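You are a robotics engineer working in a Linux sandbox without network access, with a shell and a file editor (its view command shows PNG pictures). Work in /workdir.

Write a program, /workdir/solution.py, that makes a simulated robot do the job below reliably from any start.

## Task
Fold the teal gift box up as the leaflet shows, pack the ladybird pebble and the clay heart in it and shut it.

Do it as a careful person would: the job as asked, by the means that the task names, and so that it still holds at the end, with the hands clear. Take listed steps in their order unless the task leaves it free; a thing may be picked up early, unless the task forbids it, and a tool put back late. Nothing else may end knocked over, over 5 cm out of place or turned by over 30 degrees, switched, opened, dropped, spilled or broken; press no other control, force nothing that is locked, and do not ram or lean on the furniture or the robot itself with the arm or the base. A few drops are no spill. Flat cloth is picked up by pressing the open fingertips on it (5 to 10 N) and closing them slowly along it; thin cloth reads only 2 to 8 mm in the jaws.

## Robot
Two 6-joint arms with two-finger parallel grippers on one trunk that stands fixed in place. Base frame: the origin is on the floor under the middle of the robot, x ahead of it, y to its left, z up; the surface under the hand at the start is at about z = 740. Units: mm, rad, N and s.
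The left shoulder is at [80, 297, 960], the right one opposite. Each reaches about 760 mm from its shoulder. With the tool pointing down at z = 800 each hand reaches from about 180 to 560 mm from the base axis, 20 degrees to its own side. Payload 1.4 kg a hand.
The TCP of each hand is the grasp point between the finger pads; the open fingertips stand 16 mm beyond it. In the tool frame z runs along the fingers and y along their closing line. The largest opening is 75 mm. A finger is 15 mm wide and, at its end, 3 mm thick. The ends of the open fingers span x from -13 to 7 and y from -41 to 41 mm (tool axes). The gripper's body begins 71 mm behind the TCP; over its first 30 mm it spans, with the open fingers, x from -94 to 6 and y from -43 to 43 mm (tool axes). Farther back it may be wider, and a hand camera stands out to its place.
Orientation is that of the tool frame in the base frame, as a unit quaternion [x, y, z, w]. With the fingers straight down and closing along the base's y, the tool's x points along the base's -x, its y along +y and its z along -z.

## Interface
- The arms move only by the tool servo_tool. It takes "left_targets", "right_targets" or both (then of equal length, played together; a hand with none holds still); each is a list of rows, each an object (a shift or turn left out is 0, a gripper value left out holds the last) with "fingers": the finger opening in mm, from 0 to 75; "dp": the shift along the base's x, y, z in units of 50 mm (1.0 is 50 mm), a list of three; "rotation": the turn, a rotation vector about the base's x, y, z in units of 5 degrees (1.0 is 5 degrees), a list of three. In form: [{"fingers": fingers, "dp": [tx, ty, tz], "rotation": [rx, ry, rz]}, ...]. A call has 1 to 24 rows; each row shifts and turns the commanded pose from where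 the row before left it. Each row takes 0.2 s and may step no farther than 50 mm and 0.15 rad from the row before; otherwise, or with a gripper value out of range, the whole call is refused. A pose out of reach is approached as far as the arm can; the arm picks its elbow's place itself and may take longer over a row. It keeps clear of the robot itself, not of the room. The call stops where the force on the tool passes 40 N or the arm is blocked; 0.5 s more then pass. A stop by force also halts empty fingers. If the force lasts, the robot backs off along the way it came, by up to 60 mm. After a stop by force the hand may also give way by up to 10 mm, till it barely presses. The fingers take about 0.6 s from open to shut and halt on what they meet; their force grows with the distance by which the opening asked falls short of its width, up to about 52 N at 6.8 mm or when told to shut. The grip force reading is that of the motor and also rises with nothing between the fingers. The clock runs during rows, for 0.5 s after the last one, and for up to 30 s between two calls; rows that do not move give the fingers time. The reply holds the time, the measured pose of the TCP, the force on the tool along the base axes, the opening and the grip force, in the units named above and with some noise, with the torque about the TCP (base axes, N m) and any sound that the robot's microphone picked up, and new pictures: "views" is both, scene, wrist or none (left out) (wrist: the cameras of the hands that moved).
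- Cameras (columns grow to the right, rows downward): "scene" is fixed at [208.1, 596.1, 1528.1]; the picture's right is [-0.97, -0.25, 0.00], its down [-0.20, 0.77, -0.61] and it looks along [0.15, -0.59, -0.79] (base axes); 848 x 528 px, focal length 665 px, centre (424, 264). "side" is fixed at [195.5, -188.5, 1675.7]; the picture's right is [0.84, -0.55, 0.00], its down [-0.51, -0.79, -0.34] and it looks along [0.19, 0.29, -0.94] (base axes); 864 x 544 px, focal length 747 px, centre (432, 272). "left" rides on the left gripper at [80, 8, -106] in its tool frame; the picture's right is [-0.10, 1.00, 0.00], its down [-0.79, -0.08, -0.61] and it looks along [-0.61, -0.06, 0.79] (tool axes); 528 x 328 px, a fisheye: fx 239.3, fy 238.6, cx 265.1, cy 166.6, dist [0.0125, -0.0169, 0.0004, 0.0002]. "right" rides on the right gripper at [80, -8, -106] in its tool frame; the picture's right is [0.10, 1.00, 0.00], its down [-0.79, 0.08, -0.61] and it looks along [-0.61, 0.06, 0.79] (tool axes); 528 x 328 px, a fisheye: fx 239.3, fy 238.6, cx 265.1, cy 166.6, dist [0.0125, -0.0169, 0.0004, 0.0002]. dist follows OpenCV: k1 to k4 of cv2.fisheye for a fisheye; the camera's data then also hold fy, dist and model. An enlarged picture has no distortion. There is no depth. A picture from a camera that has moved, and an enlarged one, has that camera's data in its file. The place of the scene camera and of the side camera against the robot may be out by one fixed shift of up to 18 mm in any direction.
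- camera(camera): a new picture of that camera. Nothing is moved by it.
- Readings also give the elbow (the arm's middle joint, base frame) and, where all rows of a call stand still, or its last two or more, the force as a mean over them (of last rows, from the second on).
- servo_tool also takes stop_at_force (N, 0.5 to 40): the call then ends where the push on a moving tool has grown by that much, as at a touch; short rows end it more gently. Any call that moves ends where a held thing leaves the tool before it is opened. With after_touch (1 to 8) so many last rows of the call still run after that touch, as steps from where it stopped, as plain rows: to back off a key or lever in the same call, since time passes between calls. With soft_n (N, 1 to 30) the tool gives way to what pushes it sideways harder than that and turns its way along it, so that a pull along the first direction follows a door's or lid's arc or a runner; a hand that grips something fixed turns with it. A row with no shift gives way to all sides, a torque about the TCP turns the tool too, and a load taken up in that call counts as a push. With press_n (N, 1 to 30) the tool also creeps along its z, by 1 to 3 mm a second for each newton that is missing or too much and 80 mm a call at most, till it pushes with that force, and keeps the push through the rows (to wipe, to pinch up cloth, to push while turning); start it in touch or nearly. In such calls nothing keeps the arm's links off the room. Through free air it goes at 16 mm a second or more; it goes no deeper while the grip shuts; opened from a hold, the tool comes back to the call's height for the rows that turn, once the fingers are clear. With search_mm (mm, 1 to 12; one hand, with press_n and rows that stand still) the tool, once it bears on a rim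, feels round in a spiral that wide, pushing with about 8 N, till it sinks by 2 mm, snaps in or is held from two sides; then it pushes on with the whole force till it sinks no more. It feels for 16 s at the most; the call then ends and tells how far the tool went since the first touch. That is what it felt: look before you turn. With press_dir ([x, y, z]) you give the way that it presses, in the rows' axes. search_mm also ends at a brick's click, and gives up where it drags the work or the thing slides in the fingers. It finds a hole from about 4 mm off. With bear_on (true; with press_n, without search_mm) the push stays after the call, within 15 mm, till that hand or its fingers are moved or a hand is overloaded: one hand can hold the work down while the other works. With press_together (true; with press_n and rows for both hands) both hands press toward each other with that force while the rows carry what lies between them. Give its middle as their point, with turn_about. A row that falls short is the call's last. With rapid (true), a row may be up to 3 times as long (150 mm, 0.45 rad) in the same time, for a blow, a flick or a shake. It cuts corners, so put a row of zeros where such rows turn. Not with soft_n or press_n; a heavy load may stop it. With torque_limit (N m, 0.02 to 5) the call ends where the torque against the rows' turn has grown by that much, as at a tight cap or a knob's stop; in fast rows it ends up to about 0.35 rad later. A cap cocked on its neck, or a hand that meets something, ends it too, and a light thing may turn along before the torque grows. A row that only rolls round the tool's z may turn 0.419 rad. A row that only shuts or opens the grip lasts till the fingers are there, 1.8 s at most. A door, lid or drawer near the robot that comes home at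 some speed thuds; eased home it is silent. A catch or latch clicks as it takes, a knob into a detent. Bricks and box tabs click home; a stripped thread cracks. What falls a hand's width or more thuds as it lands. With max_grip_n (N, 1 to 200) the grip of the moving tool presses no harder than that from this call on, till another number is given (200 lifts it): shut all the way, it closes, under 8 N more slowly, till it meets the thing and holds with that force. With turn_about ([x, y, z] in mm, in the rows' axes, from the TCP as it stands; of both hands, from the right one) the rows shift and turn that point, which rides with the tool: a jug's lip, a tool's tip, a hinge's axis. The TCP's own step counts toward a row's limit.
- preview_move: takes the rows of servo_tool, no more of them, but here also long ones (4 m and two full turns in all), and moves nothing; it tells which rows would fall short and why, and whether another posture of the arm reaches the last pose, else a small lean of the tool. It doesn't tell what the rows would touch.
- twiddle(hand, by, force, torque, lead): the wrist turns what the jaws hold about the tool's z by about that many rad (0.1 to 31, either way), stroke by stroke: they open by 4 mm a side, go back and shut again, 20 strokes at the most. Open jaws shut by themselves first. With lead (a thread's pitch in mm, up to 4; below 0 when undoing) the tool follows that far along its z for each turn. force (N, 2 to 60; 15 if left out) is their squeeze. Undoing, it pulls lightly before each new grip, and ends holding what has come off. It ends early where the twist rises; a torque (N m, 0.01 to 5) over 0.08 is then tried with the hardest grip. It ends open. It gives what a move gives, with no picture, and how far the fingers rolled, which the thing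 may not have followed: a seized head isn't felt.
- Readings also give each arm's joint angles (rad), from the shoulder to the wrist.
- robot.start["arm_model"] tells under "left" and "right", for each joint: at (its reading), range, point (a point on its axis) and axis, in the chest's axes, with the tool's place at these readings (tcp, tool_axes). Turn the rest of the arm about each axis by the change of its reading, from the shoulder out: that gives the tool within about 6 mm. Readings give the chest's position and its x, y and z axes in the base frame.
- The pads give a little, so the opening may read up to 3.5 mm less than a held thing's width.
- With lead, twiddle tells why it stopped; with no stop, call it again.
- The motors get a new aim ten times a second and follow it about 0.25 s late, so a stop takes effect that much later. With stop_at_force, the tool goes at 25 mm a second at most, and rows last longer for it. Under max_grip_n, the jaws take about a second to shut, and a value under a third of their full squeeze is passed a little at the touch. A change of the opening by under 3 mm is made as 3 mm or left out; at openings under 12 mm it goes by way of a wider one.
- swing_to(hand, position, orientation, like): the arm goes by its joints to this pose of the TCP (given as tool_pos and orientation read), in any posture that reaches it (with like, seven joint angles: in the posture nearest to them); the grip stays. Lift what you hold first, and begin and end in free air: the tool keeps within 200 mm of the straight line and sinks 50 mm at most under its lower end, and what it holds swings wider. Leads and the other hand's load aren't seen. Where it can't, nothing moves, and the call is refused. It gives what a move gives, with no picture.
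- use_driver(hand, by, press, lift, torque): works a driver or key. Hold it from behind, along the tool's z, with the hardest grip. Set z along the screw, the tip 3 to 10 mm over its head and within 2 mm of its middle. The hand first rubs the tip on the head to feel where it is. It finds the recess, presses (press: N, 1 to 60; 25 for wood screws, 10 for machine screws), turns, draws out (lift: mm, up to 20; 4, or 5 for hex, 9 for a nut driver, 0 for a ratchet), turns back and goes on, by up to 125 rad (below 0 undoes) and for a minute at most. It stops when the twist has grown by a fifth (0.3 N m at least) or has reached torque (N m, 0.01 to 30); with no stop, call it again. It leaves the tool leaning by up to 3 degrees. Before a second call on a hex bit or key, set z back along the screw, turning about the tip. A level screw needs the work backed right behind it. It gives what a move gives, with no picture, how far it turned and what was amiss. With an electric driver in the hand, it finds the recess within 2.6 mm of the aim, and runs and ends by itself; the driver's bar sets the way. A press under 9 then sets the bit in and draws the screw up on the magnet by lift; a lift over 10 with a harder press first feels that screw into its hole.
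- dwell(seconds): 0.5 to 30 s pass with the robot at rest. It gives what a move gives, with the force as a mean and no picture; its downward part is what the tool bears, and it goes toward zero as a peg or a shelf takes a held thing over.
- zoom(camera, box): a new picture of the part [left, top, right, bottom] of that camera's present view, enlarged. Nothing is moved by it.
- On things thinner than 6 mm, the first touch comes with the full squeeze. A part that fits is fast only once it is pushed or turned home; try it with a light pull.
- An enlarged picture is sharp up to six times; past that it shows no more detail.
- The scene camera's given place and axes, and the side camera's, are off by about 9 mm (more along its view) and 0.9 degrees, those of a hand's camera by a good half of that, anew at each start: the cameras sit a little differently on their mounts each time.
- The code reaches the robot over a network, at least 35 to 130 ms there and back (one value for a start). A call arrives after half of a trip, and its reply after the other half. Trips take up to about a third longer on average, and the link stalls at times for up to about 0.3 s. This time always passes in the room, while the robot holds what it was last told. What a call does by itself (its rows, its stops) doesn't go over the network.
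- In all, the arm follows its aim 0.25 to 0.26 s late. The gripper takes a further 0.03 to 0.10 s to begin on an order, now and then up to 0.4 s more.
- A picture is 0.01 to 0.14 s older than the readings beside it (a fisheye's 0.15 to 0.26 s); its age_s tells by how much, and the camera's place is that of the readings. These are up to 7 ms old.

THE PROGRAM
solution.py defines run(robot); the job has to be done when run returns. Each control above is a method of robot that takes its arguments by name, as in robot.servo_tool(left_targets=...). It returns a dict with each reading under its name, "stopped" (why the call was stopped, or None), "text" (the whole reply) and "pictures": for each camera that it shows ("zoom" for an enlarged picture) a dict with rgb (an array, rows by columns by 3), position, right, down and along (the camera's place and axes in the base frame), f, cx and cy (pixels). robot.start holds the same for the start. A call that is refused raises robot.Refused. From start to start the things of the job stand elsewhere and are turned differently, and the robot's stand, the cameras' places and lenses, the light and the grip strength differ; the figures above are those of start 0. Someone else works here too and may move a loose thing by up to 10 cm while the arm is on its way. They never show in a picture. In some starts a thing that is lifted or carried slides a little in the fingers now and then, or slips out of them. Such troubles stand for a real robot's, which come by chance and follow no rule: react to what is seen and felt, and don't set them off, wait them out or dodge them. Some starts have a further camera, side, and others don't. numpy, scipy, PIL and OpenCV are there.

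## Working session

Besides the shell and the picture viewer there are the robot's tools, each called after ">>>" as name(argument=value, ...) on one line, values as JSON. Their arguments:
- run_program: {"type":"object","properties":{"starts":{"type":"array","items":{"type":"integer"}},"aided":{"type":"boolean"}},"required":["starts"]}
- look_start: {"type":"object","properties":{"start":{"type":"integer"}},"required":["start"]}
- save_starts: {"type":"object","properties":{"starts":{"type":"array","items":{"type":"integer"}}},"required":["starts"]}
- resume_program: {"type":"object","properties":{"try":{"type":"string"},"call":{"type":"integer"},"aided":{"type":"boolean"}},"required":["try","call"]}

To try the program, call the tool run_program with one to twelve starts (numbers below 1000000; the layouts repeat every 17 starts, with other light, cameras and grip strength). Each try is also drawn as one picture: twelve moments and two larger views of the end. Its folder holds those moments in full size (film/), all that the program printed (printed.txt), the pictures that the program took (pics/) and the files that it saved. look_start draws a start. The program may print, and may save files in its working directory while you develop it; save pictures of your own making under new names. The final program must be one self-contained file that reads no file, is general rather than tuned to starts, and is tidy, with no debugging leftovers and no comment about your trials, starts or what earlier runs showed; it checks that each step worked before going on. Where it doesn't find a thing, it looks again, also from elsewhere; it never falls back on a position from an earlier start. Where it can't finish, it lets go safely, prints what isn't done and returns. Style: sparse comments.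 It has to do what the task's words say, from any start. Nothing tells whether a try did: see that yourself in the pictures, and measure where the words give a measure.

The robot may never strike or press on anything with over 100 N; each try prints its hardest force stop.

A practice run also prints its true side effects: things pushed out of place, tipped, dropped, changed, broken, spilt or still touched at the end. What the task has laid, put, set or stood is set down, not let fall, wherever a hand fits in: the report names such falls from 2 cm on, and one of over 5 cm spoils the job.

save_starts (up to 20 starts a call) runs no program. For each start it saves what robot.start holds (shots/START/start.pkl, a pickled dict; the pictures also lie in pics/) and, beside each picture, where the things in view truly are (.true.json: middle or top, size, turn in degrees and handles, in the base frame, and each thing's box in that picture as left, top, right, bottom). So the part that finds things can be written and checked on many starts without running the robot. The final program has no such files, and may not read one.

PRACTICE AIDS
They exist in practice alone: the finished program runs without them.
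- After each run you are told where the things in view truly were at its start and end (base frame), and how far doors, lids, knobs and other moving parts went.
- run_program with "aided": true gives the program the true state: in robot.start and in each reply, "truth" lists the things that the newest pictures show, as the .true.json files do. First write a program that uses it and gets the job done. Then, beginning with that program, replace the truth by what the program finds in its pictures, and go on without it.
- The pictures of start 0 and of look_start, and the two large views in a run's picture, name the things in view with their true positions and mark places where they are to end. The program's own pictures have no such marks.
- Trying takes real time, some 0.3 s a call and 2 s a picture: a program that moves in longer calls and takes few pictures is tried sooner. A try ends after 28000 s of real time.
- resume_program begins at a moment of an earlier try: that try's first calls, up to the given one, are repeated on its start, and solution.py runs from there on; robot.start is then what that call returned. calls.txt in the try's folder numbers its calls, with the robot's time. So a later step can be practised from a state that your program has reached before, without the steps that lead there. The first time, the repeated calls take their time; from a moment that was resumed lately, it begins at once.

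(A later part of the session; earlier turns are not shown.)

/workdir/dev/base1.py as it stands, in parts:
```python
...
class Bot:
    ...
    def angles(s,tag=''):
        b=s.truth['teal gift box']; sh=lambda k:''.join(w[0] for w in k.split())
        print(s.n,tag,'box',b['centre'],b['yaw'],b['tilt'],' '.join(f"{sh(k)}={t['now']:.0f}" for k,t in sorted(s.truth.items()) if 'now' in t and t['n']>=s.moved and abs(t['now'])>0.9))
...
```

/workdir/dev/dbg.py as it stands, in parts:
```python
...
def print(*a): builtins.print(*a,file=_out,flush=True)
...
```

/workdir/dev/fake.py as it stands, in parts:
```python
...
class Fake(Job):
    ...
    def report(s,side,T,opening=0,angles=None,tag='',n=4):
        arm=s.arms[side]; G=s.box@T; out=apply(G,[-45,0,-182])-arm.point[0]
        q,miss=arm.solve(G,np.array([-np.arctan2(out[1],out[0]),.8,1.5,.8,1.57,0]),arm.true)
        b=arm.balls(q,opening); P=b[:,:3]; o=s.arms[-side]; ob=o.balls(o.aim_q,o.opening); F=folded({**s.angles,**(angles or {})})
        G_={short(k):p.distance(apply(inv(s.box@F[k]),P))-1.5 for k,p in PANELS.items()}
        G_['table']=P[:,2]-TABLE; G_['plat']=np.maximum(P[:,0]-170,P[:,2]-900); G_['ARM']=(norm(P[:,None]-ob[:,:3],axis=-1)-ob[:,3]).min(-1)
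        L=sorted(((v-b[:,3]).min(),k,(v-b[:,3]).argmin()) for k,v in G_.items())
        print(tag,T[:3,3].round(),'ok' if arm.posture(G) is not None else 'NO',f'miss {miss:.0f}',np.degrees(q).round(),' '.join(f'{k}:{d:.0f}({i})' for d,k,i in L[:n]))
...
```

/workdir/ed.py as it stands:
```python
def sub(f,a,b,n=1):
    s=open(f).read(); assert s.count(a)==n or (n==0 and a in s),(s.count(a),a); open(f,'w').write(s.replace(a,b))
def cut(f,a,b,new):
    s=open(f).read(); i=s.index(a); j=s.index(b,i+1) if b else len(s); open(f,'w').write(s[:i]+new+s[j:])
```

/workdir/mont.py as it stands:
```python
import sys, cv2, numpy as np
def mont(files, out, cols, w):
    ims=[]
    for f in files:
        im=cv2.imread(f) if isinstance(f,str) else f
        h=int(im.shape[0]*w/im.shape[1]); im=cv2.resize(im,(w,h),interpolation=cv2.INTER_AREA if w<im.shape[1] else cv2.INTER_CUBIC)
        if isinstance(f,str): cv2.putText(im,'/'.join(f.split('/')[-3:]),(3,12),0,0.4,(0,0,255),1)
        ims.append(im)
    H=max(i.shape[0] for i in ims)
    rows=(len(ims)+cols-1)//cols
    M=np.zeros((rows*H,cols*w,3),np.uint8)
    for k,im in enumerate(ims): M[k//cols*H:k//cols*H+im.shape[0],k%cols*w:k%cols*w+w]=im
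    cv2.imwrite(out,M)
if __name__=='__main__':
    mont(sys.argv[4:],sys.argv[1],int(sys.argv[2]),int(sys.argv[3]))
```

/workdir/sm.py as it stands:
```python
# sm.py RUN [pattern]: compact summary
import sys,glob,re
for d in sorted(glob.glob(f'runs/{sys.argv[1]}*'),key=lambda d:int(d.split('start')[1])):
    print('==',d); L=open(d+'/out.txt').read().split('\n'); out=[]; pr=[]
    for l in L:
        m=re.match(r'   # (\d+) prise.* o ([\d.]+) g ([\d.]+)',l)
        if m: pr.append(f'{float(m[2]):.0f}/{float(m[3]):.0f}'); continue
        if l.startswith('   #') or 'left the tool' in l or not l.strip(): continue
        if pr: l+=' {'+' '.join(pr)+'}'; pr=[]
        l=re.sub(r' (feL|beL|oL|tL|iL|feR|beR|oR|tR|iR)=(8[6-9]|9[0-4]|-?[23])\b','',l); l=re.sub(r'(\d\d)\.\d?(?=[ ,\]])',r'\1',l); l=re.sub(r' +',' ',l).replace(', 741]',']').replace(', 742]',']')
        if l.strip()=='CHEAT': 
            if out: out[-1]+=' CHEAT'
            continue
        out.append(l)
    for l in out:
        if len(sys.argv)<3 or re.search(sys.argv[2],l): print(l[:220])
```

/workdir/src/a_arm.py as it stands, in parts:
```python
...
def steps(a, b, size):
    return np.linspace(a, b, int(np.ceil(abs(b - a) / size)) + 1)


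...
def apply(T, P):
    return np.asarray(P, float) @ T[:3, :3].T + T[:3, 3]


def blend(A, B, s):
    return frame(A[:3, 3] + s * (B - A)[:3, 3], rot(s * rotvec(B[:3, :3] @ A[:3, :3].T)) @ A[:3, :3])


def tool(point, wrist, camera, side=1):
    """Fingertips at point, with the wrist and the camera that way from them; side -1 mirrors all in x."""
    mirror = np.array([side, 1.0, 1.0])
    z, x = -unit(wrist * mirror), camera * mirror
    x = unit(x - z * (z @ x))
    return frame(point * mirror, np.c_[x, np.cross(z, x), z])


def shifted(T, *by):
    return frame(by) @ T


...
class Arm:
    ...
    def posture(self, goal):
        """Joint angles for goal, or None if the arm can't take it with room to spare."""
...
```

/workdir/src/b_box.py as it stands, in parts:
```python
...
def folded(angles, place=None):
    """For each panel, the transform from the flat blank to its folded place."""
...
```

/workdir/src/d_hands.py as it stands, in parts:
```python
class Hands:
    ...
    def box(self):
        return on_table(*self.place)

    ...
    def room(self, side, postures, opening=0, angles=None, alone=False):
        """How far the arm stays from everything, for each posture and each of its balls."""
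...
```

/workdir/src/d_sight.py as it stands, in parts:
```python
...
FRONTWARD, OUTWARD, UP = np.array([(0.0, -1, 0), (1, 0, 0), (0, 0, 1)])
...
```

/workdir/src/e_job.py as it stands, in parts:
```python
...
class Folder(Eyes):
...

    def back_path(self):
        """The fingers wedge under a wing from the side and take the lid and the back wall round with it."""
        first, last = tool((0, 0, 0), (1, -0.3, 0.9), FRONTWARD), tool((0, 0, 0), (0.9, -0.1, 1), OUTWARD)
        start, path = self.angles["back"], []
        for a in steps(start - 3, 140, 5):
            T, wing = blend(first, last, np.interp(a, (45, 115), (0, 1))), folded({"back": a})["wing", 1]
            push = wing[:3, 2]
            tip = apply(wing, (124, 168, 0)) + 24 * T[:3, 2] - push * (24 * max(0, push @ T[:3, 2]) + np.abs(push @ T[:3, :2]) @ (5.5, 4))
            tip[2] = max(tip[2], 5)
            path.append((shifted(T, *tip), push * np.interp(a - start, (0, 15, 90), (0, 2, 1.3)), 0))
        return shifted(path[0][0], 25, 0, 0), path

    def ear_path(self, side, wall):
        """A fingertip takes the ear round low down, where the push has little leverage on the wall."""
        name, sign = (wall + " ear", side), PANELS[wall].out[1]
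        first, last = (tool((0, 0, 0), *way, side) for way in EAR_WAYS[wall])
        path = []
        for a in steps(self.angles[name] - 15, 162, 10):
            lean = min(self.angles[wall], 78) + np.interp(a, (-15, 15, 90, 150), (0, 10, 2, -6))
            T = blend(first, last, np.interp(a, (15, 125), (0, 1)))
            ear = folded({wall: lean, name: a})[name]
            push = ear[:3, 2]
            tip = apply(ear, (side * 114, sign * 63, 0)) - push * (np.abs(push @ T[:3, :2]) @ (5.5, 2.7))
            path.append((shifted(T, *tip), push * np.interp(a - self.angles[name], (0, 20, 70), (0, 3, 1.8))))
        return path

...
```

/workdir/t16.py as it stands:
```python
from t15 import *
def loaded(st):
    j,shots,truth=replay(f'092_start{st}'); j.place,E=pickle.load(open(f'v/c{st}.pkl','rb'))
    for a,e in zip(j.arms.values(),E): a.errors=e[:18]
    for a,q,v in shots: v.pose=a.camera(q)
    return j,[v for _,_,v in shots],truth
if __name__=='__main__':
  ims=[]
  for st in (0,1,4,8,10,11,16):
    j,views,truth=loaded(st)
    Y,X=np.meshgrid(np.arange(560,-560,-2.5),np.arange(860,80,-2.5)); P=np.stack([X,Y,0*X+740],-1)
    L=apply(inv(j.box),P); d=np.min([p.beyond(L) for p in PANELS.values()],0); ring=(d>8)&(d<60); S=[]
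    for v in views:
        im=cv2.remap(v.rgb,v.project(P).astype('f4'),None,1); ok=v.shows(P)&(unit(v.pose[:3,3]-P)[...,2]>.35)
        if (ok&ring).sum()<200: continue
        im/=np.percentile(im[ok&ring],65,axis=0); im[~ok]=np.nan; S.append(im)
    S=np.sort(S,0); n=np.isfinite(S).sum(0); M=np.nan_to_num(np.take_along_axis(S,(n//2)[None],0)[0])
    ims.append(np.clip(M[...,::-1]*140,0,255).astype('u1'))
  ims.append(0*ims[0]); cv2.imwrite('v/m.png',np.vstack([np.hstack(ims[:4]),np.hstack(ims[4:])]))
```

>>> resume_program(try="095_start9", call=145, aided=true)

```text
start 9: the program ran to its end; ended at 304 s after 45 calls; force stops 0; side effects: gift box left inner is still touched; picture: runs/097_start9/film.png
truly, at the start (base frame, mm): teal gift box middle [432.0, 18.0, 741.0], turned 142.0 degrees; ladybird pebble middle [470.0, 266.0, 751.0], turned 176.0 degrees; teal gift box inside top [429.0, 15.0, 743.0], turned 142.0 degrees; clay heart middle [474.0, -302.0, 748.0], turned -17.0 degrees; teal gift box right wall top middle [316.0, 110.0, 741.0], turned to -0.0 degrees (shut 90.0, open 0.0); teal gift box lid middle [334.0, -106.0, 741.0], turned to -0.0 degrees (shut 90.0, open 0.0); teal gift box right inner wall middle [290.0, 130.0, 741.0], turned to -0.0 degrees (shut 90.0, open 0.0); teal gift box tuck flap middle [289.0, -164.0, 741.0], turned to -0.0 degrees (shut 90.0, open 0.0); teal gift box right outer wall middle [342.0, 89.0, 741.0], turned to -0.0 degrees (shut 90.0, open 0.0); teal gift box right lid wing middle [261.0, -47.0, 741.0], turned to -0.0 degrees (shut 90.0, open 0.0); teal gift box right back ear middle [304.0, 20.0, 741.0], turned to 0.0 degrees (shut 90.0, open 0.0); teal gift box right front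 ear middle [400.0, 142.0, 741.0], turned to -0.0 degrees (shut 90.0, open 0.0); teal gift box left lid wing middle [409.0, -164.0, 741.0], turned to 0.0 degrees (shut 90.0, open 0.0); teal gift box back wall middle [383.0, -44.0, 741.0], turned to -0.0 degrees (shut 90.0, open 0.0); teal gift box left back ear middle [463.0, -106.0, 741.0], turned to 0.0 degrees (shut 90.0, open 0.0); teal gift box front wall middle [481.0, 80.0, 741.0], turned to 0.0 degrees (shut 90.0, open 0.0)
truly, at the end (base frame, mm): teal gift box middle [400.0, 4.0, 742.0], turned -92.0 degrees; ladybird pebble middle [485.0, 301.0, 751.0], turned 152.0 degrees; teal gift box inside top [404.0, 4.0, 743.0], turned -92.0 degrees; clay heart middle [474.0, -302.0, 748.0], turned -17.0 degrees; teal gift box left inner wall middle [405.0, 185.0, 741.0], turned to 0.4 degrees (shut 90.0, open 0.0); teal gift box left wall top middle [404.0, 152.0, 741.0], turned to -0.3 degrees (shut 90.0, open 0.0); teal gift box left outer wall middle [403.0, 118.0, 742.0], turned to -0.1 degrees (shut 90.0, open 0.0); teal gift box left back ear middle [481.0, 103.0, 747.0], turned to 0.7 degrees (shut 90.0, open 0.0); teal gift box left front ear middle [325.0, 107.0, 742.0], turned to 1.3 degrees (shut 90.0, open 0.0); teal gift box right back ear middle [475.0, -99.0, 746.0], turned to 0.0 degrees (shut 90.0, open 0.0); teal gift box right wall top middle [396.0, -144.0, 742.0], turned to -0.6 degrees (shut 90.0, open 0.0); teal gift box right outer wall middle [397.0, -110.0, 742.0], turned to 0.6 degrees (shut 90.0, open 0.0); teal gift box right inner wall middle [395.0, -177.0, 742.0], turned to -0.4 degrees (shut 90.0, open 0.0); teal gift box right lid wing middle [553.0, -94.0, 760.0], turned to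 1.2 degrees (shut 90.0, open 0.0); teal gift box left lid wing middle [559.0, 94.0, 760.0], turned to 0.0 degrees (shut 90.0, open 0.0); teal gift box back wall middle [480.0, 2.0, 747.0], turned to 9.6 degrees (shut 90.0, open 0.0)
truly, parts that move: teal gift box right wall top turns from 90 (shut) to 0 (open) degrees: -0 at the start, -0.6 to -0 on the way, -0.6 at the end; teal gift box lid turns from 90 (shut) to 0 (open) degrees: -0 at the start, -1.1 to 0.6 on the way, 0 at the end; teal gift box right inner wall turns from 90 (shut) to 0 (open) degrees: -0 at the start, -0.4 to -0 on the way, -0.4 at the end; teal gift box tuck flap turns from 90 (shut) to 0 (open) degrees: -0 at the start, -0 to -0 on the way, 0 at the end; teal gift box right outer wall turns from 90 (shut) to 0 (open) degrees: -0 at the start, -0 to 0.6 on the way, 0.6 at the end; teal gift box right lid wing turns from 90 (shut) to 0 (open) degrees: -0 at the start, -3.3 to 5.4 on the way, 1.2 at the end; teal gift box right back ear turns from 90 (shut) to 0 (open) degrees: 0 at the start, 0 to 8.3 on the way, 0 at the end; teal gift box right front ear turns from 90 (shut) to 0 (open) degrees: -0 at the start, -0 to 0.1 on the way, 0.1 at the end
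```

```bash
cd /workdir && rm -f v/m.png; python3 sm.py 097; python3 mont.py v/m.png 5 360 $(ls runs/097*/p*tr.jpg | head -10)
```

```text
== runs/097_start9
158 prise [398, 4.0] -92 0 back=30 beR=8 {67/10 66/15 66/13 66/10 57/8 54/11}
165 main [403 1.5 -92] back=8 | err [-2.6 0.2 0.4] sh 0.77 
MARK pr 165 t=268 cpu=1
 167 2 [119 180 5.] e [12 7. -0.] [ 0. -1. -2.] F [ 5. -1. 1.] o 0.0 g 39 [400, 4.0] -92 back=8 wR=-3
 168 4 [116 180 4.] e [10 8. -4.] [ 1. -1. -2.] F [ 3. 10 -3.] o 0.0 g 39 [400, 4.0] -92 back=8
 169 6 [115 177 29] e [ 8. 11 2.] [ 1. -0. -2.] F [ 3. -0. -1.] o 0.0 g 39 [400, 4.0, 747] -92 back=12 wR=3
 170 8 [115 168 46] e [ 8. 11 1.] [ 1. -0. -1.] F [ 3. 8. -3.] o 0.0 g 39 [400, 4.0, 751] -92 back=14 wR=5
 171 10 [112 151 58] e [ 6. 4. -3.] [-0. -0. -1.] F [ 2. 8. -3.] o 0.0 g 39 [400, 5.0, 758] -92 back=14 oL=5 wR=4
 172 12 [102 125 73] e [-5. -7. -2.] [-2. 1. 0.] F [-1. 5. -2.] o 0.0 g 39 [400, 4.0] -92 back=10
 173 14 [102 106 84] e [ -5. -10 -4.] [-3. 1. 0.] F [ 0. 3. -4.] o 0.0 g 39 [400, 4.0] -92 back=10
 174 16 [102 86 91] e [ -4. -11 -5.] [-3. 0. 0.] F [-0. 0. -1.] o 0.0 g 39 [400, 4.0] -92 back=10
 175 18 [104 67 96] e [ -3. -11 -6.] [-3. 0. 0.] F [-0. 3. -3.] o 0.0 g 39 [400, 4.0] -92 back=10
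 176 20 [106 47 96] e [ -1. -10 -7.] [-3. 0. 0.] F [-1. 3. 1.] o 0.0 g 39 [400, 4.0] -92 back=10
 177 22 [106 27 96] e [ -1. -10 -7.] [-3. -0. 0.] F [ 0. 6. -0.] o 0.0 g 39 [400, 4.0] -92 back=10
 178 24 [108 8. 92] e [ 0. -11 -7.] [-3. -0. -0.] F [-0. 0. -1.] o 0.0 g 39 [400, 4.0] -92 back=10
 179 26 [109 -9. 85] e [ 1. -11 -8.] [-3. -1. -0.] F [-2. 6. -2.] o 0.0 g 39 [400, 4.0] -92 
 180 28 [110 -24 78] e [ 2. -11 -8.] [-3. -1. 0.] F [-1. 5. -2.] o 0.0 g 38 [400, 4.0] -92 
 181 30 [110 -38 66] e [ 2. -10 -9.] [-3. -1. 0.] F [-0. 3. -1.] o 0.0 g 39 [400, 4.0] -92 
183 wall [400, 4.0] -92 0 
 184 2 [108 -21 80] e [ 0. 0. -1.] [-0. -0. -0.] F [-0. -4. -1.] o 0.0 g 39 [400, 4.0] -92 
 185 4 [107 -4. 90] e [-1. 1. 0.] [-0. -0. -0.] F [-1. -4. -1.] o 0.0 g 39 [400, 4.0] -92 
 186 6 [107 13 97] e [-1. 2. 1.] [ 0. 0. -0.] F [ 0. -3. 0.] o 0.0 g 38 [400, 4.0] -92 back=10
 187 8 [107 31 103] e [-0. 3. 1.] [-0. -0. -0.] F [-1. 2. -0.] o 0.0 g 39 [400, 4.0] -92 back=10
 188 10 [107 47 104] e [-1. 1. 0.] [ 0. -0. -0.] F [ 1. -8. 0.] o 0.0 g 39 [400, 4.0] -92 back=10
 189 12 [106 68 104] e [-1. 2. 1.] [ 0. -0. -0.] F [ 0. -4. 2.] o 0.0 g 39 [400, 4.0] -92 back=10
 190 14 [134 63 127] e [-1. 0. -4.] [-1. -0. -0.] F [-1. 1. -2.] o 0.0 g 39 [400, 4.0] -92 back=10
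```

View /workdir/v/m.png

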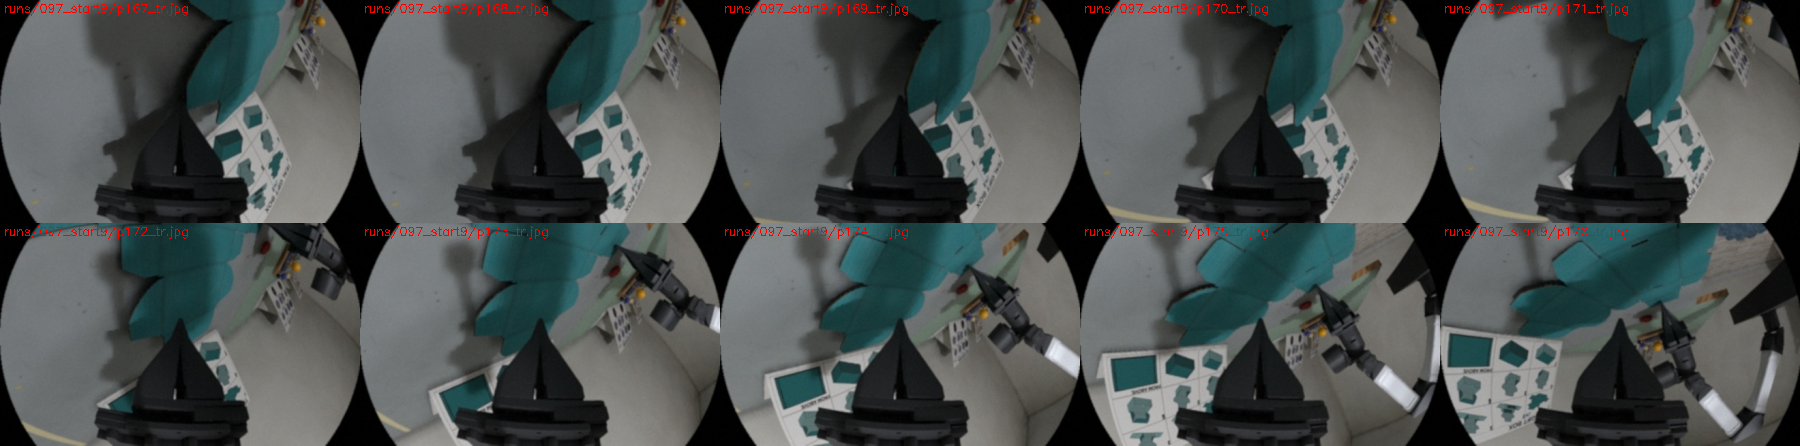

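```bash
cd /workdir && python3 - <<'E'
from ed import *
f='src/e_job.py'
cut(f,'    def back_path(self','    def ear_path(','''    def back_path(self):
        """One finger slides under a wing from the side and takes the lid and the back wall round with it."""
        first, last = tool((0, 0, 0), (1, -0.4, 0.6), FRONTWARD), tool((0, 0, 0), (1.1, 0.1, 1), OUTWARD)
        start, path = self.angles["back"], []
        for a in steps(start - 3, 140, 5):
            T, wing = blend(first, last, min(a / 110, 1)), folded({"back": a})["wing", 1]
            push, opening = wing[:3, 2], round(np.interp(a, (40, 80), (15, 8))) * 5
            tip = apply(wing, (124, 166, 0)) + 27 * T[:3, 2] - push * (27 * max(0, push @ T[:3, 2]) + 6 * abs(push @ T[:3, 0]))
            tip[2] = max(tip[2], 6)
            path.append((shifted(T, *tip - T[:3, 1] * opening / 2), push * np.interp(a - start, (0, 15, 90), (0, 2.5, 1.3)), opening))
        return shifted(path[0][0], 40, 0, 0), path

''')
E
cat > t19.py <<'E'
from t16 import *
j,views,truth=loaded(4); j.angles['back']=9
for x in (280,420):
    j.place=np.array([x,0,-90.]); b,p=j.back_path(); j.report(1,shifted(b,0,0,30),75,n=2)
    for (T,F,o),a in list(zip(p,steps(6,140,5)))[::5]+[(p[-1],134)]: j.report(1,T,o,{'back':a},tag=round(a),n=3)
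R=[]
for xy,w,c in product(((70,-38),(50,-38)),product((.8,1.1,1.4),(-.6,-.3,0,.2),[1]),(FRONTWARD,(-.5,-1,0),(.5,-1,0),(1,-.5,0),(-1,-.5,0))):
    T=tool((*xy,5),w,c,-1); r=[]
    for x in (290,330,410):
        j.place=np.array([x,0,-90.]); q=j.arms[-1].posture(j.box@T)
        r.append(-99 if q is None else min(np.delete(j.room(-1,[q],0,{'back':a},alone=True)[0],[0,1,8,9]).min() for a in (30,60,90,115,134)))
    R.append((np.round(r),xy,w,c))
for k in range(3):
    for r in sorted(R,key=lambda r:-r[0][k:].min())[:4]: print(*r)
    print()
E
OMP_NUM_THREADS=1 python3 t19.py
```

```text
 [162. 177.   4.] ok miss 0 [ -3.  50. 114. -13.  31.  19.] table:-30(8) wR:21(0)
6 [122. 177. -26.] ok miss 0 [  3.  56. 115. -27.  34.  28.] table:-60(8) iR:-14(29) wR:-10(1)
31 [121. 171.  18.] ok miss 0 [  4.  47. 111.  -6.  31.   2.] table:-12(8) wR:-6(2) iR:17(29)
56 [114. 140.  65.] ok miss 0 [  7.  35. 114.  11.  32. -21.] wR:-6(2) lid:29(0) tuck:36(1)
80 [108.  90.  93.] ok miss 0 [ 12.  22. 121.  20.  35. -41.] wR:-6(2) lid:28(0) tuck:35(1)
105 [105.  46.  96.] ok miss 0 [ 18.  12. 130.  23.  40. -58.] wR:-2(0) lid:29(0) tuck:35(1)
130 [104.   5.  82.] ok miss 0 [ 22.   6. 140.  15.  42. -58.] wR:1(0) lid:30(0) plat:30(30)
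134 [104. -10.  72.] ok miss 0 [ 23.   5. 145.  10.  42. -56.] wR:-4(1) plat:16(30) beR:25(8)
 [162. 177.   4.] ok miss 0 [-2. 72. 64. 15. 31. 20.] table:-30(8) wR:21(0)
6 [122. 177. -26.] ok miss 0 [ 2. 76. 64.  5. 33. 26.] table:-60(8) iR:-14(29) wR:-10(1)
31 [121. 171.  18.] ok miss 0 [ 3. 72. 56. 25. 31.  0.] table:-12(8) wR:-6(2) iR:17(29)
56 [114. 140.  65.] ok miss 0 [  5.  62.  60.  39.  31. -25.] wR:-6(2) lid:29(0) tuck:36(1)
80 [108.  90.  93.] ok miss 0 [  9.  49.  75.  44.  34. -47.] wR:-6(2) lid:28(0) tuck:35(1)
105 [105.  46.  96.] ok miss 0 [ 12.  39.  88.  43.  39. -66.] wR:-2(0) lid:29(0) tuck:35(1)
130 [104.   5.  82.] ok miss 0 [ 14.  32. 103.  35.  40. -68.] wR:1(0) lid:30(0) beR:35(8)
134 [104. -10.  72.] ok miss 0 [ 15.  31. 108.  30.  40. -67.] wR:-4(1) beR:25(8) lid:29(0)
[-7. -7. -7.] (70, -38) (0.8, 0, 1) (-1, -0.5, 0)
[-8. -8. -8.] (70, -38) (0.8, 0.2, 1) (-1, -0.5, 0)
[-10. -10. -10.] (70, -38) (1.1, 0.2, 1) (-1, -0.5, 0)
[-10. -10. -10.] (50, -38) (1.1, 0.2, 1) (-1, -0.5, 0)

[-99.  -3.  -3.] (70, -38) (1.1, -0.3, 1) (-1, -0.5, 0)
[-99.  -3.  -3.] (70, -38) (1.4, 0, 1) (-0.5, -1, 0)
[-99.  -6.  -6.] (70, -38) (1.1, 0, 1) (-0.5, -1, 0)
[-7. -7. -7.] (70, -38) (0.8, 0, 1) (-1, -0.5, 0)

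[-99. -99.   2.] (70, -38) (1.4, -0.6, 1) (-0.5, -1, 0)
[-99. -99.   0.] (70, -38) (1.1, -0.6, 1) (-1, -0.5, 0)
[-99. -99.  -2.] (70, -38) (1.4, -0.6, 1) [ 0. -1.  0.]
[-99.  -3.  -3.] (70, -38) (1.1, -0.3, 1) (-1, -0.5, 0)
```

```bash
cd /workdir && wc -l src/*.py dev/*.py && cat build.sh && cat src/a_arm.py
```

```text
   210 src/a_arm.py
    91 src/b_box.py
   172 src/c_view.py
    88 src/c_world.py
   138 src/d_hands.py
   153 src/d_sight.py
   301 src/e_job.py
   281 src/f_job.py
   138 dev/arm.py
    60 dev/base0.py
    71 dev/base1.py
     3 dev/cal15.py
     4 dev/cal7.py
   108 dev/dbg.py
    19 dev/e1.py
    24 dev/e2.py
    35 dev/e3.py
    47 dev/fake.py
    36 dev/kin.py
    44 dev/track0.py
    12 dev/util.py
    14 dev/x1.py
     4 dev/x2.py
     7 dev/x3.py
  2060 total
#!/bin/bash
cat src/*.py dev/dbg.py "$@" > solution.py; python3 -c "import ast;ast.parse(open('solution.py').read())"
import re
from contextlib import suppress
from functools import cache, cached_property
from itertools import product

import cv2
import numpy as np
from scipy import ndimage as ndi
from scipy.optimize import least_squares
from scipy.spatial import KDTree
from scipy.spatial.transform import Rotation

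NAME = {-1: "left", 1: "right"}
TABLE = 740.0
TIP = np.array([1.0, 0.0, 16.0])
STIFFNESS = np.array([80.0, 80.0, 80.0, 10.0, 10.0, 10.0])
FRICTION = np.radians([0.2, 0.36, 0.44, 0.36, 0.24, 0.28])
BACKLASH = np.radians([0.12, 0.04, 0, 0, 0.04, 0.05])
SAG = np.radians([0, 0.05, 0.02, 0.45, 0.5, 0])
WEIGHTS = np.triu(np.ones((6, 6))) * np.array([0, 1.47, 0.98, 0.47, 0.4, 0.6]) * 9.81e-3

# Balls (x, y, z, radius) that cover a finger and the rest of the hand, from the fingertips.
FINGER = np.array([(0, 0, -5, 5), (-6, 0, -17, 9), (-3, 0, -33, 9), (-23, 0, -33, 10), (-9, 3, -55, 15), (-36, 3, -55, 16), (-12, 9, -76, 19), (-48, 8, -76, 21)])
PALM = np.array([(x, y, -102, 21) for x in (-13, -45, -77) for y in (-27, 0, 27)] + [(-45, 0, -138, 35), (-45, 0, -178, 40), (22, 0, -115, 12), (48, 0, -122, 14), (88, 0, -132, 32)])

inv, norm = np.linalg.inv, np.linalg.norm


class Trouble(Exception):
    pass


def cos(deg):
    return np.cos(np.radians(deg))


def sin(deg):
    return np.sin(np.radians(deg))


def rot(v):
    return cv2.Rodrigues(np.asarray(v, float))[0]


def rotvec(R):
    return Rotation.from_matrix(R).as_rotvec()


def unit(v):
    v = np.asarray(v, float)
    return v / (norm(v, axis=-1, keepdims=True) + 1e-12)


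def wrap(deg):
    return (deg + 180) % 360 - 180


def steps(a, b, size):
    return np.linspace(a, b, int(np.ceil(abs(b - a) / size)) + 1)


def frame(p=(0, 0, 0), R=np.eye(3)):
    T = np.eye(4)
    T[:3, :3], T[:3, 3] = R, p
    return T


def twist(x):
    return frame(x[:3], rot(x[3:6]))


def on_table(x, y, yaw):
    return frame([x, y, TABLE], rot([0, 0, np.radians(yaw)]))


def turn_about(point, axis, deg):
    R = rot(np.radians(deg) * np.asarray(axis))
    return frame(point - R @ point, R)


def apply(T, P):
    return np.asarray(P, float) @ T[:3, :3].T + T[:3, 3]


def blend(A, B, s):
    return frame(A[:3, 3] + s * (B - A)[:3, 3], rot(s * rotvec(B[:3, :3] @ A[:3, :3].T)) @ A[:3, :3])


def tool(point, wrist, camera, side=1):
    """Fingertips at point, with the wrist and the camera that way from them; side -1 mirrors all in x."""
    mirror = np.array([side, 1.0, 1.0])
    z, x = -unit(wrist * mirror), camera * mirror
    x = unit(x - z * (z @ x))
    return frame(point * mirror, np.c_[x, np.cross(z, x), z])


def shifted(T, *by):
    return frame(by) @ T


def backed(T, by):
    return T @ frame([0, 0, -by])


def camera_pose(picture):
    return frame(picture["position"], rot(rotvec(np.c_[picture["right"], picture["down"], picture["along"]])))


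class Arm:
    """Kinematics of one arm, as its motors read it and as it truly stands."""

    KEEP = [0, 1, 3, 4, 5, 6]

    def __init__(self, name, start):
        model, chest = start["arm_model"][name], np.array(start["chest position"])
        self.name = name
        self.at, self.range, point, axis = (np.array(model[k])[self.KEEP] for k in ("at", "range", "point", "axis"))
        self.point, self.axis = point + chest, unit(axis)
        self.tcp = frame(model["tcp"] + chest, rot(rotvec(np.array(model["tool_axes"]).T)))
        self.errors = np.zeros(18)  # joint offsets, arm's foot, camera's mount
        self.read(start)
        self.settle()
        self.mount = inv(self.reading) @ camera_pose(start["pictures"][name])

    def read(self, reply):
        get = lambda key: np.array(reply[f"{self.name}_{key}"])
        self.reading = frame(get("tool_pos"), Rotation.from_quat(get("orientation")).as_matrix())
        self.q = self.solve(self.reading, get("joint angles")[self.KEEP], self.nominal)[0]
        self.opening = float(get("opening"))

    def settle(self):
        self.command, self.aim_q, self.load, self.lead = self.reading, self.q, np.zeros(6), np.zeros(6)

    def nominal(self, q):
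        R, t = np.eye(3), np.zeros(3)
        points, axes = np.empty((6, 3)), np.empty((6, 3))
        for j, (p, a) in enumerate(zip(self.point, self.axis)):
            points[j], axes[j] = R @ p + t, R @ a
            R = R @ rot(a * (q[j] - self.at[j]))
            t = points[j] - R @ p
        return frame(t, R) @ self.tcp, points, axes

    def true(self, q):
        T, points, axes = self.nominal(q)
        centres = np.array([points[0], points[1:3].mean(0), points[2:4].mean(0), *points[4:], apply(T, [-44, 0, -95])])
        lever = WEIGHTS @ centres - WEIGHTS.sum(1)[:, None] * points
        torque = axes[:, 1] * lever[:, 0] - axes[:, 0] * lever[:, 1]
        T, points, axes = self.nominal(q + self.errors[:6] + SAG * torque)
        foot = frame(self.point[0]) @ twist(self.errors[6:12]) @ frame(-self.point[0])
        return foot @ T @ frame(TIP), apply(foot, points), axes @ foot[:3, :3].T

    def camera(self, q):
        return self.true(q)[0] @ frame(-TIP) @ self.mount @ twist(self.errors[12:])

    def solve(self, goal, q, model):
        for _ in range(30):
            T, points, axes = model(q)
            miss = np.r_[goal[:3, 3] - T[:3, 3], 200 * rotvec(goal[:3, :3] @ T[:3, :3].T)]
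            if norm(miss) < 0.03:
                break
            J = np.c_[np.cross(axes, T[:3, 3] - points), 200 * axes]
            step = np.linalg.solve(J @ J.T + (20 + miss @ miss / 4) * np.eye(6), J @ miss)
            q = np.clip(q + step * min(1, 0.5 / np.abs(step).max()), *self.range.T)
        return q, norm(miss)

    def posture(self, goal):
        """Joint angles for goal, or None if the arm can't take it with room to spare."""
        out = apply(goal, [-45, 0, -182]) - self.point[0]
        q, miss = self.solve(goal, np.array([-np.arctan2(out[1], out[0]), 0.8, 1.5, 0.8, 1.57, 0]), self.true)
        spare = min(*(q - self.range[:, 0]), *(self.range[:, 1] - q))
        bulk = apply(goal, [[88, 0, -132], [-45, 0, -110], [-45, 0, -182]])
        near_trunk = (bulk[:, 0] < [203, 240, 230]) & (bulk[:, 2] < 950)
        cramped = near_trunk.any() or norm((bulk[0] - self.point[0])[:2]) < 120
        return q if miss < 1 and spare > 0.08 and q[2] > 0.65 and not cramped else None

    def balls(self, q, opening):
        T, points, axes = self.true(q)
        finger = FINGER + (0, opening / 2, 0, 0)
        hand = np.r_[finger, finger * (1, -1, 1, 1), PALM]
        links = [apply(T, [-45, 0, -182]) + 68 * axes[4], *np.linspace(points[3], points[2], 5)]
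        return np.c_[np.r_[apply(T, hand[:, :3]), links], np.r_[hand[:, 3], [40] * 6]]

    @property
    def pose(self):
        return self.true(self.q)[0]

    @property
    def aim(self):
        return self.true(self.aim_q)[0]

    @property
    def links(self):
        return self.q - BACKLASH * self.lead / FRICTION

    def target(self, goal, load):
        """The command that brings the tips to goal and has the soft joints push there with load."""
        q = self.solve(goal, self.aim_q, self.true)[0]
        self.lead = np.clip(self.lead + 1.6 * (q - self.aim_q), -FRICTION, FRICTION)
        self.aim_q, self.load = q, load
        T, points, axes = self.true(q)
        torque = np.c_[np.cross(axes, T[:3, 3] - points), axes] @ load / 1000
        return self.nominal(q + self.lead + torque * (1 / STIFFNESS + SAG))[0]

    def row(self, target, opening):
        old, new = self.command, self.command if target is None else target
        shift, turn = (new - old)[:3, 3], rotvec(new[:3, :3] @ old[:3, :3].T)
        part = 1 / max(1, norm(shift) / 49, norm(turn) / 0.148)
        self.command = blend(old, new, part)
        row = {"dp": (part * shift / 50).tolist(), "rotation": (part * np.degrees(turn) / 5).tolist()}
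        return row if opening is None else dict(row, fingers=float(opening))
```

```bash
cd /workdir && cat src/b_box.py src/d_hands.py
```

```text
CARD = 3.0
PIVOT = np.array([0.0, 37, 0])  # the flat blank needs least room to turn about this point
CORNER = [(47.5 + 20 * cos(a), 241 + 20 * sin(a)) for a in (0, 30, 60, 90)]

# The flat blank, x along its length and y toward the lid. name: parent, hinge point, way out from it, outline.
MIDDLE = {
    "base": (None, (0, 0), (0, 1), [(83, -49), (83, 49)]),
    "front": ("base", (0, -49), (0, -1), [(80, -110), (80, -49)]),
    "back": ("base", (0, 49), (0, 1), [(80, 49), (80, 110)]),
    "lid": ("back", (0, 110), (0, 1), [(72.3, 110), (72.3, 204.3)]),
    "tuck": ("lid", (0, 204.3), (0, 1), [(67.5, 204.3), *CORNER]),
}
PAIRED = {
    "front ear": ("front", (80, 0), (1, 0), [(80, -108.3), (100, -106.5), (125, -91.5), (125, -52.5), (80, -52.5)]),
    "back ear": ("back", (80, 0), (1, 0), [(80, 52.5), (125, 52.5), (125, 91.5), (100, 106.5), (80, 108.3)]),
    "wing": ("lid", (72.3, 0), (1, 0), [(72.3, 112.5), (92, 119.5), (101, 126), (113, 138), (124.3, 153), (124.3, 181), (72.3, 199.6)]),
    "outer": ("base", (83, 0), (1, 0), [(83, -50.6), (144.2, -50.6), (144.2, 50.6), (83, 50.6)]),
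    "top": ("outer", (144.2, 0), (1, 0), [(144.2, -46.5), (151, -46.3), (151, 46.3), (144.2, 46.5)]),
    "inner": ("top", (151, 0), (1, 0), [(151, -46.3), (210.7, -43.8), (210.7, 43.8), (151, 46.3)]),
}


class Panel:
    def __init__(self, parent, hinge, out, outline):
        self.parent, self.outline = parent, np.array(outline, float)
        self.hinge, self.out = np.array([*hinge, CARD / 2]), np.array([*out, 0.0])
        self.axis = np.cross(self.out, [0, 0, 1])
        self.normals = unit(np.roll(self.outline, -1, 0) - self.outline)[:, ::-1] * (1, -1)

    def finish(self, children):
        """Sets up the solid's bounding planes, which of them are teal, and points along its edges."""
        middles = (self.outline + np.roll(self.outline, -1, 0)) / 2
        creases = np.any([np.abs((middles - p.hinge[:2]) @ p.out[:2]) < 0.1 for p in (self, *children)], 0)
        sides = np.c_[self.normals, np.zeros(len(middles)), -np.sum(self.normals * middles, 1)]
        self.planes, self.teal = np.r_[sides, [(0, 0, 1, -CARD), (0, 0, -1, 0)]], np.r_[creases, True, True]
        self.corners = np.c_[self.outline, np.full(len(middles), CARD / 2)]
        self.middle = self.corners.mean(0)
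        self.radius = norm(self.corners - self.middle, axis=1).max() + 1
        edges = zip(self.outline, np.roll(self.outline, -1, 0) - self.outline, self.normals)
        self.rim = np.array([(*a + s * unit(d), z, *n, 0) for a, d, n in edges for s in np.arange(2, norm(d) - 1, 4) for z in (0, CARD)])
        grid = np.array(list(product(range(-200, 201, 16), range(-104, 261, 16), [CARD / 2])))
        self.dots = grid[self.beyond(grid) < 0]

    def beyond(self, P):
        return (P[..., :2] @ self.normals.T - np.sum(self.normals * self.outline, 1)).max(-1)

    def distance(self, P):
        return np.hypot(np.maximum(self.beyond(P), 0), P[..., 2] - CARD / 2)


def make_panels():
    panels = {name: Panel(*spec[:3], spec[3] + [(-x, y) for x, y in spec[3][::-1]]) for name, spec in MIDDLE.items()}
    for side in NAME:
        for name, (parent, hinge, _, outline) in PAIRED.items():
            parent = (parent, side) if parent in PAIRED else parent
            panels[name, side] = Panel(parent, (side * hinge[0], 0), (side, 0), [(side * x, y) for x, y in outline[::side]])
    for name, panel in panels.items():
        panel.finish([child for child in panels.values() if child.parent == name])
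        panel.hinges = [name, *panels[panel.parent].hinges] if panel.parent else []
    return panels


PANELS = make_panels()
HINGES = list(PANELS)[1:]


def folded(angles, place=None):
    """For each panel, the transform from the flat blank to its folded place."""
    frames = {"base": np.eye(4) if place is None else on_table(*place)}
    for name in HINGES:
        panel = PANELS[name]
        frames[name] = frames[panel.parent] @ turn_about(panel.hinge, panel.axis, angles.get(name, 0))
    return frames


def dots(angles, place=None):
    return np.concatenate([apply(T, PANELS[name].dots) for name, T in folded(angles, place).items()])


def corners(angles, place):
    return np.concatenate([apply(T, PANELS[name].corners) for name, T in folded(angles, place).items()])


def turned(place, yaw):
    return np.r_[apply(on_table(*place), PIVOT)[:2] - apply(on_table(0, 0, yaw), PIVOT)[:2], yaw]


def flap(side, *angles):
    return dict(zip([("outer", side), ("top", side), ("inner", side)], angles))


class Hands:
    """Moves the fingertips through poses given in the frame of the box."""

    def __init__(self, robot):
        self.robot = robot
        self.arms = {side: Arm(name, robot.start) for side, name in NAME.items()}
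        self.place = np.zeros(3)
        self.angles = dict.fromkeys(HINGES, 0.0)
        self.clicks = 0
        self.bearing = None

    @property
    def box(self):
        return on_table(*self.place)

    def call(self, name, **arguments):
        reply = getattr(self.robot, name)(**arguments)
        for arm in self.arms.values():
            arm.read(reply)
        self.clicks += "click" in reply["text"]
        return reply

    def aim(self, side):
        return inv(self.box) @ self.arms[side].aim

    def pose(self, side):
        return inv(self.box) @ self.arms[side].pose

    def play(self, targets, carrying=False, **options):
        """targets: per side, equally many pairs of command and opening."""
        done = 0
        while done < (count := max(map(len, targets.values()))):
            rows = {NAME[side] + "_targets": [self.arms[side].row(*t) for t in pairs[done:done + 24]] for side, pairs in targets.items()}
            reply = self.call("servo_tool", **rows, **options)
            why = reply["stopped"] or "out of reach" * ("out of reach" in reply["text"])
            slip = re.search(r"row (\d+).*left the tool", reply["text"])
            done += int(slip[1]) if slip else 24
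            if why and (carrying or not slip):
                for arm in self.arms.values():
                    if reply["stopped"] or arm.name + "_targets" in rows:
                        arm.settle()
                raise Trouble(f"a move was cut short ({why})")
            for side, arm in self.arms.items():
                if slip and side != self.bearing:
                    pairs = targets.get(side, [(arm.command, None)] * count)
                    targets[side], arm.command = pairs[:done] + pairs[done - 1:done] * 2 + pairs[done - 1:], arm.reading

    def move(self, paths, step=25, **options):
        """paths: per side, poses or (pose, load) or (pose, load, opening); the hands keep in step."""
        targets = {side: [] for side in paths}
        for k in range(max(map(len, paths.values()))):
            legs, count = [], 1
            for side, path in paths.items():
                point, arm = path[min(k, len(path) - 1)], self.arms[side]
                T, load, *opening = point if isinstance(point, tuple) else (point, (0, 0, 0))
                A, B = arm.aim, self.box @ T
                F, G = arm.load, (np.r_[load, 0, 0, 0][:6].reshape(2, 3) @ self.box[:3, :3].T).ravel()
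                turn = norm(rotvec(B[:3, :3] @ A[:3, :3].T))
                count = max(count, norm((B - A)[:3, 3]) / step, turn / 0.12 + norm((G - F)[:3]) / 5)
                legs.append((side, A, B, F, G, opening[0] if opening else None))
            for side, A, B, F, G, opening in legs:
                targets[side] += [(self.arms[side].target(blend(A, B, s), F + s * (G - F)), opening) for s in steps(0, 1, 1 / count)[1:]]
        self.play(targets, **options)

    def go(self, side, *path, **options):
        self.move({side: path}, **options)

    def room(self, side, postures, opening=0, angles=None, alone=False):
        """How far the arm stays from everything, for each posture and each of its balls."""
        balls = np.array([self.arms[side].balls(q, opening) for q in postures])
        P, other = balls[..., :3], self.arms[-side]
        things = self.obstacles if alone else np.r_[self.obstacles, other.balls(other.aim_q, other.opening) + (0, 0, 0, 8)]
        frames = folded(angles or self.angles)
        gaps = [panel.distance(apply(inv(self.box @ frames[name]), P)) for name, panel in PANELS.items()]
        gaps += [P[..., 2] - TABLE, np.maximum(P[..., 0] - 170, P[..., 2] - 900)]
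        gaps += [(norm(P[:, :, None] - things[:, :3], axis=-1) - things[:, 3]).min(-1)]
        return np.min(gaps, 0) - balls[..., 3]

    def route(self, side, goal, opening):
        """The shortest clear chain of postures to goal, by way of up to two others."""
        arm = self.arms[side]
        ends = [arm.aim_q, arm.posture(goal)]
        if ends[1] is None:
            raise Trouble(f"the {arm.name} arm can't reach {np.round(goal[:3, 3])}")
        first, last = self.room(side, ends, opening)
        span = lambda a, b: norm((a - b) * (400, 400, 350, 250, 200, 110), axis=-1)

        @cache
        def lack(i, k):
            qs = nodes[i] + np.outer(steps(0, 1, 18 / (1 + span(nodes[i], nodes[k]))), nodes[k] - nodes[i])
            need = np.minimum(first - 8 + 0.08 * span(qs, ends[0])[:, None], last - 8 + 0.08 * span(qs, ends[1])[:, None])
            return max(0, (np.minimum(need, 18) - self.room(side, qs, opening)).max())

        nodes, near = list(ends), ([], [])
        if not lack(0, 1):
            return ends
        for T, group in zip((arm.aim, goal), near):
            for back, out, up in product((0, 70), (0, 70, 170), (0, 50, 120, 200)):
                q = arm.posture(shifted(T, -back, -side * out, up))
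                if q is not None:
                    group.append(len(nodes))
                    nodes.append(q)
        chains = sorted(((0, i, k, 1) for i, k in product(*near)), key=lambda c: sum(span(nodes[i], nodes[k]) for i, k in zip(c, c[1:])))
        for slack in (0, 6, 12, 20):
            for chain in chains:
                if all(lack(chain[i], chain[i + 1]) <= slack for i in (0, 2, 1)):
                    return [nodes[i] for i in chain]
        raise Trouble(f"the {arm.name} arm has no clear way")

    def swing(self, side, goal, opening=None, **options):
        """A free move, evenly in all joints."""
        arm, targets = self.arms[side], []
        chain = self.route(side, self.box @ goal, max(arm.opening, opening or 0))
        for start, end in zip(chain, chain[1:]):
            A, B = arm.true(start)[0], arm.true(end)[0]
            count = 1 + 1.1 * max(norm((B - A)[:3, 3]) / 34, norm(rotvec(B[:3, :3] @ A[:3, :3].T)) / 0.12, np.abs(end - start).max() / 0.12)
            targets += [(arm.target(arm.true(start + s * (end - start))[0], np.zeros(6)), opening) for s in [*steps(0, 1, 1 / count)[1:], 1]]
        self.play({side: targets}, **options)

    def bear(self, side, force):
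        """Has the robot itself keep up this hand's push, whatever stops the other hand."""
        self.call("servo_tool", **{NAME[side] + "_targets": [{}] * 3}, press_n=force, press_dir=[0, 0, -1], bear_on=True)
        self.bearing = side

    def resync(self, side):
        """Bearing shifts the robot's commanded pose; this sets it back to the known one."""
        arm, self.bearing = self.arms[side], None
        turn = Rotation.from_matrix(arm.command[:3, :3]).as_quat()
        with suppress(self.robot.Refused):
            self.call("swing_to", hand=arm.name, position=arm.command[:3, 3].tolist(), orientation=turn.tolist(), like=np.insert(arm.q, 2, 0).tolist())

    def grip(self, side, opening, force=200):
        self.play({side: [(None, opening)] * 4}, max_grip_n=force)

    def wait(self, seconds):
        self.call("dwell", seconds=seconds)
```

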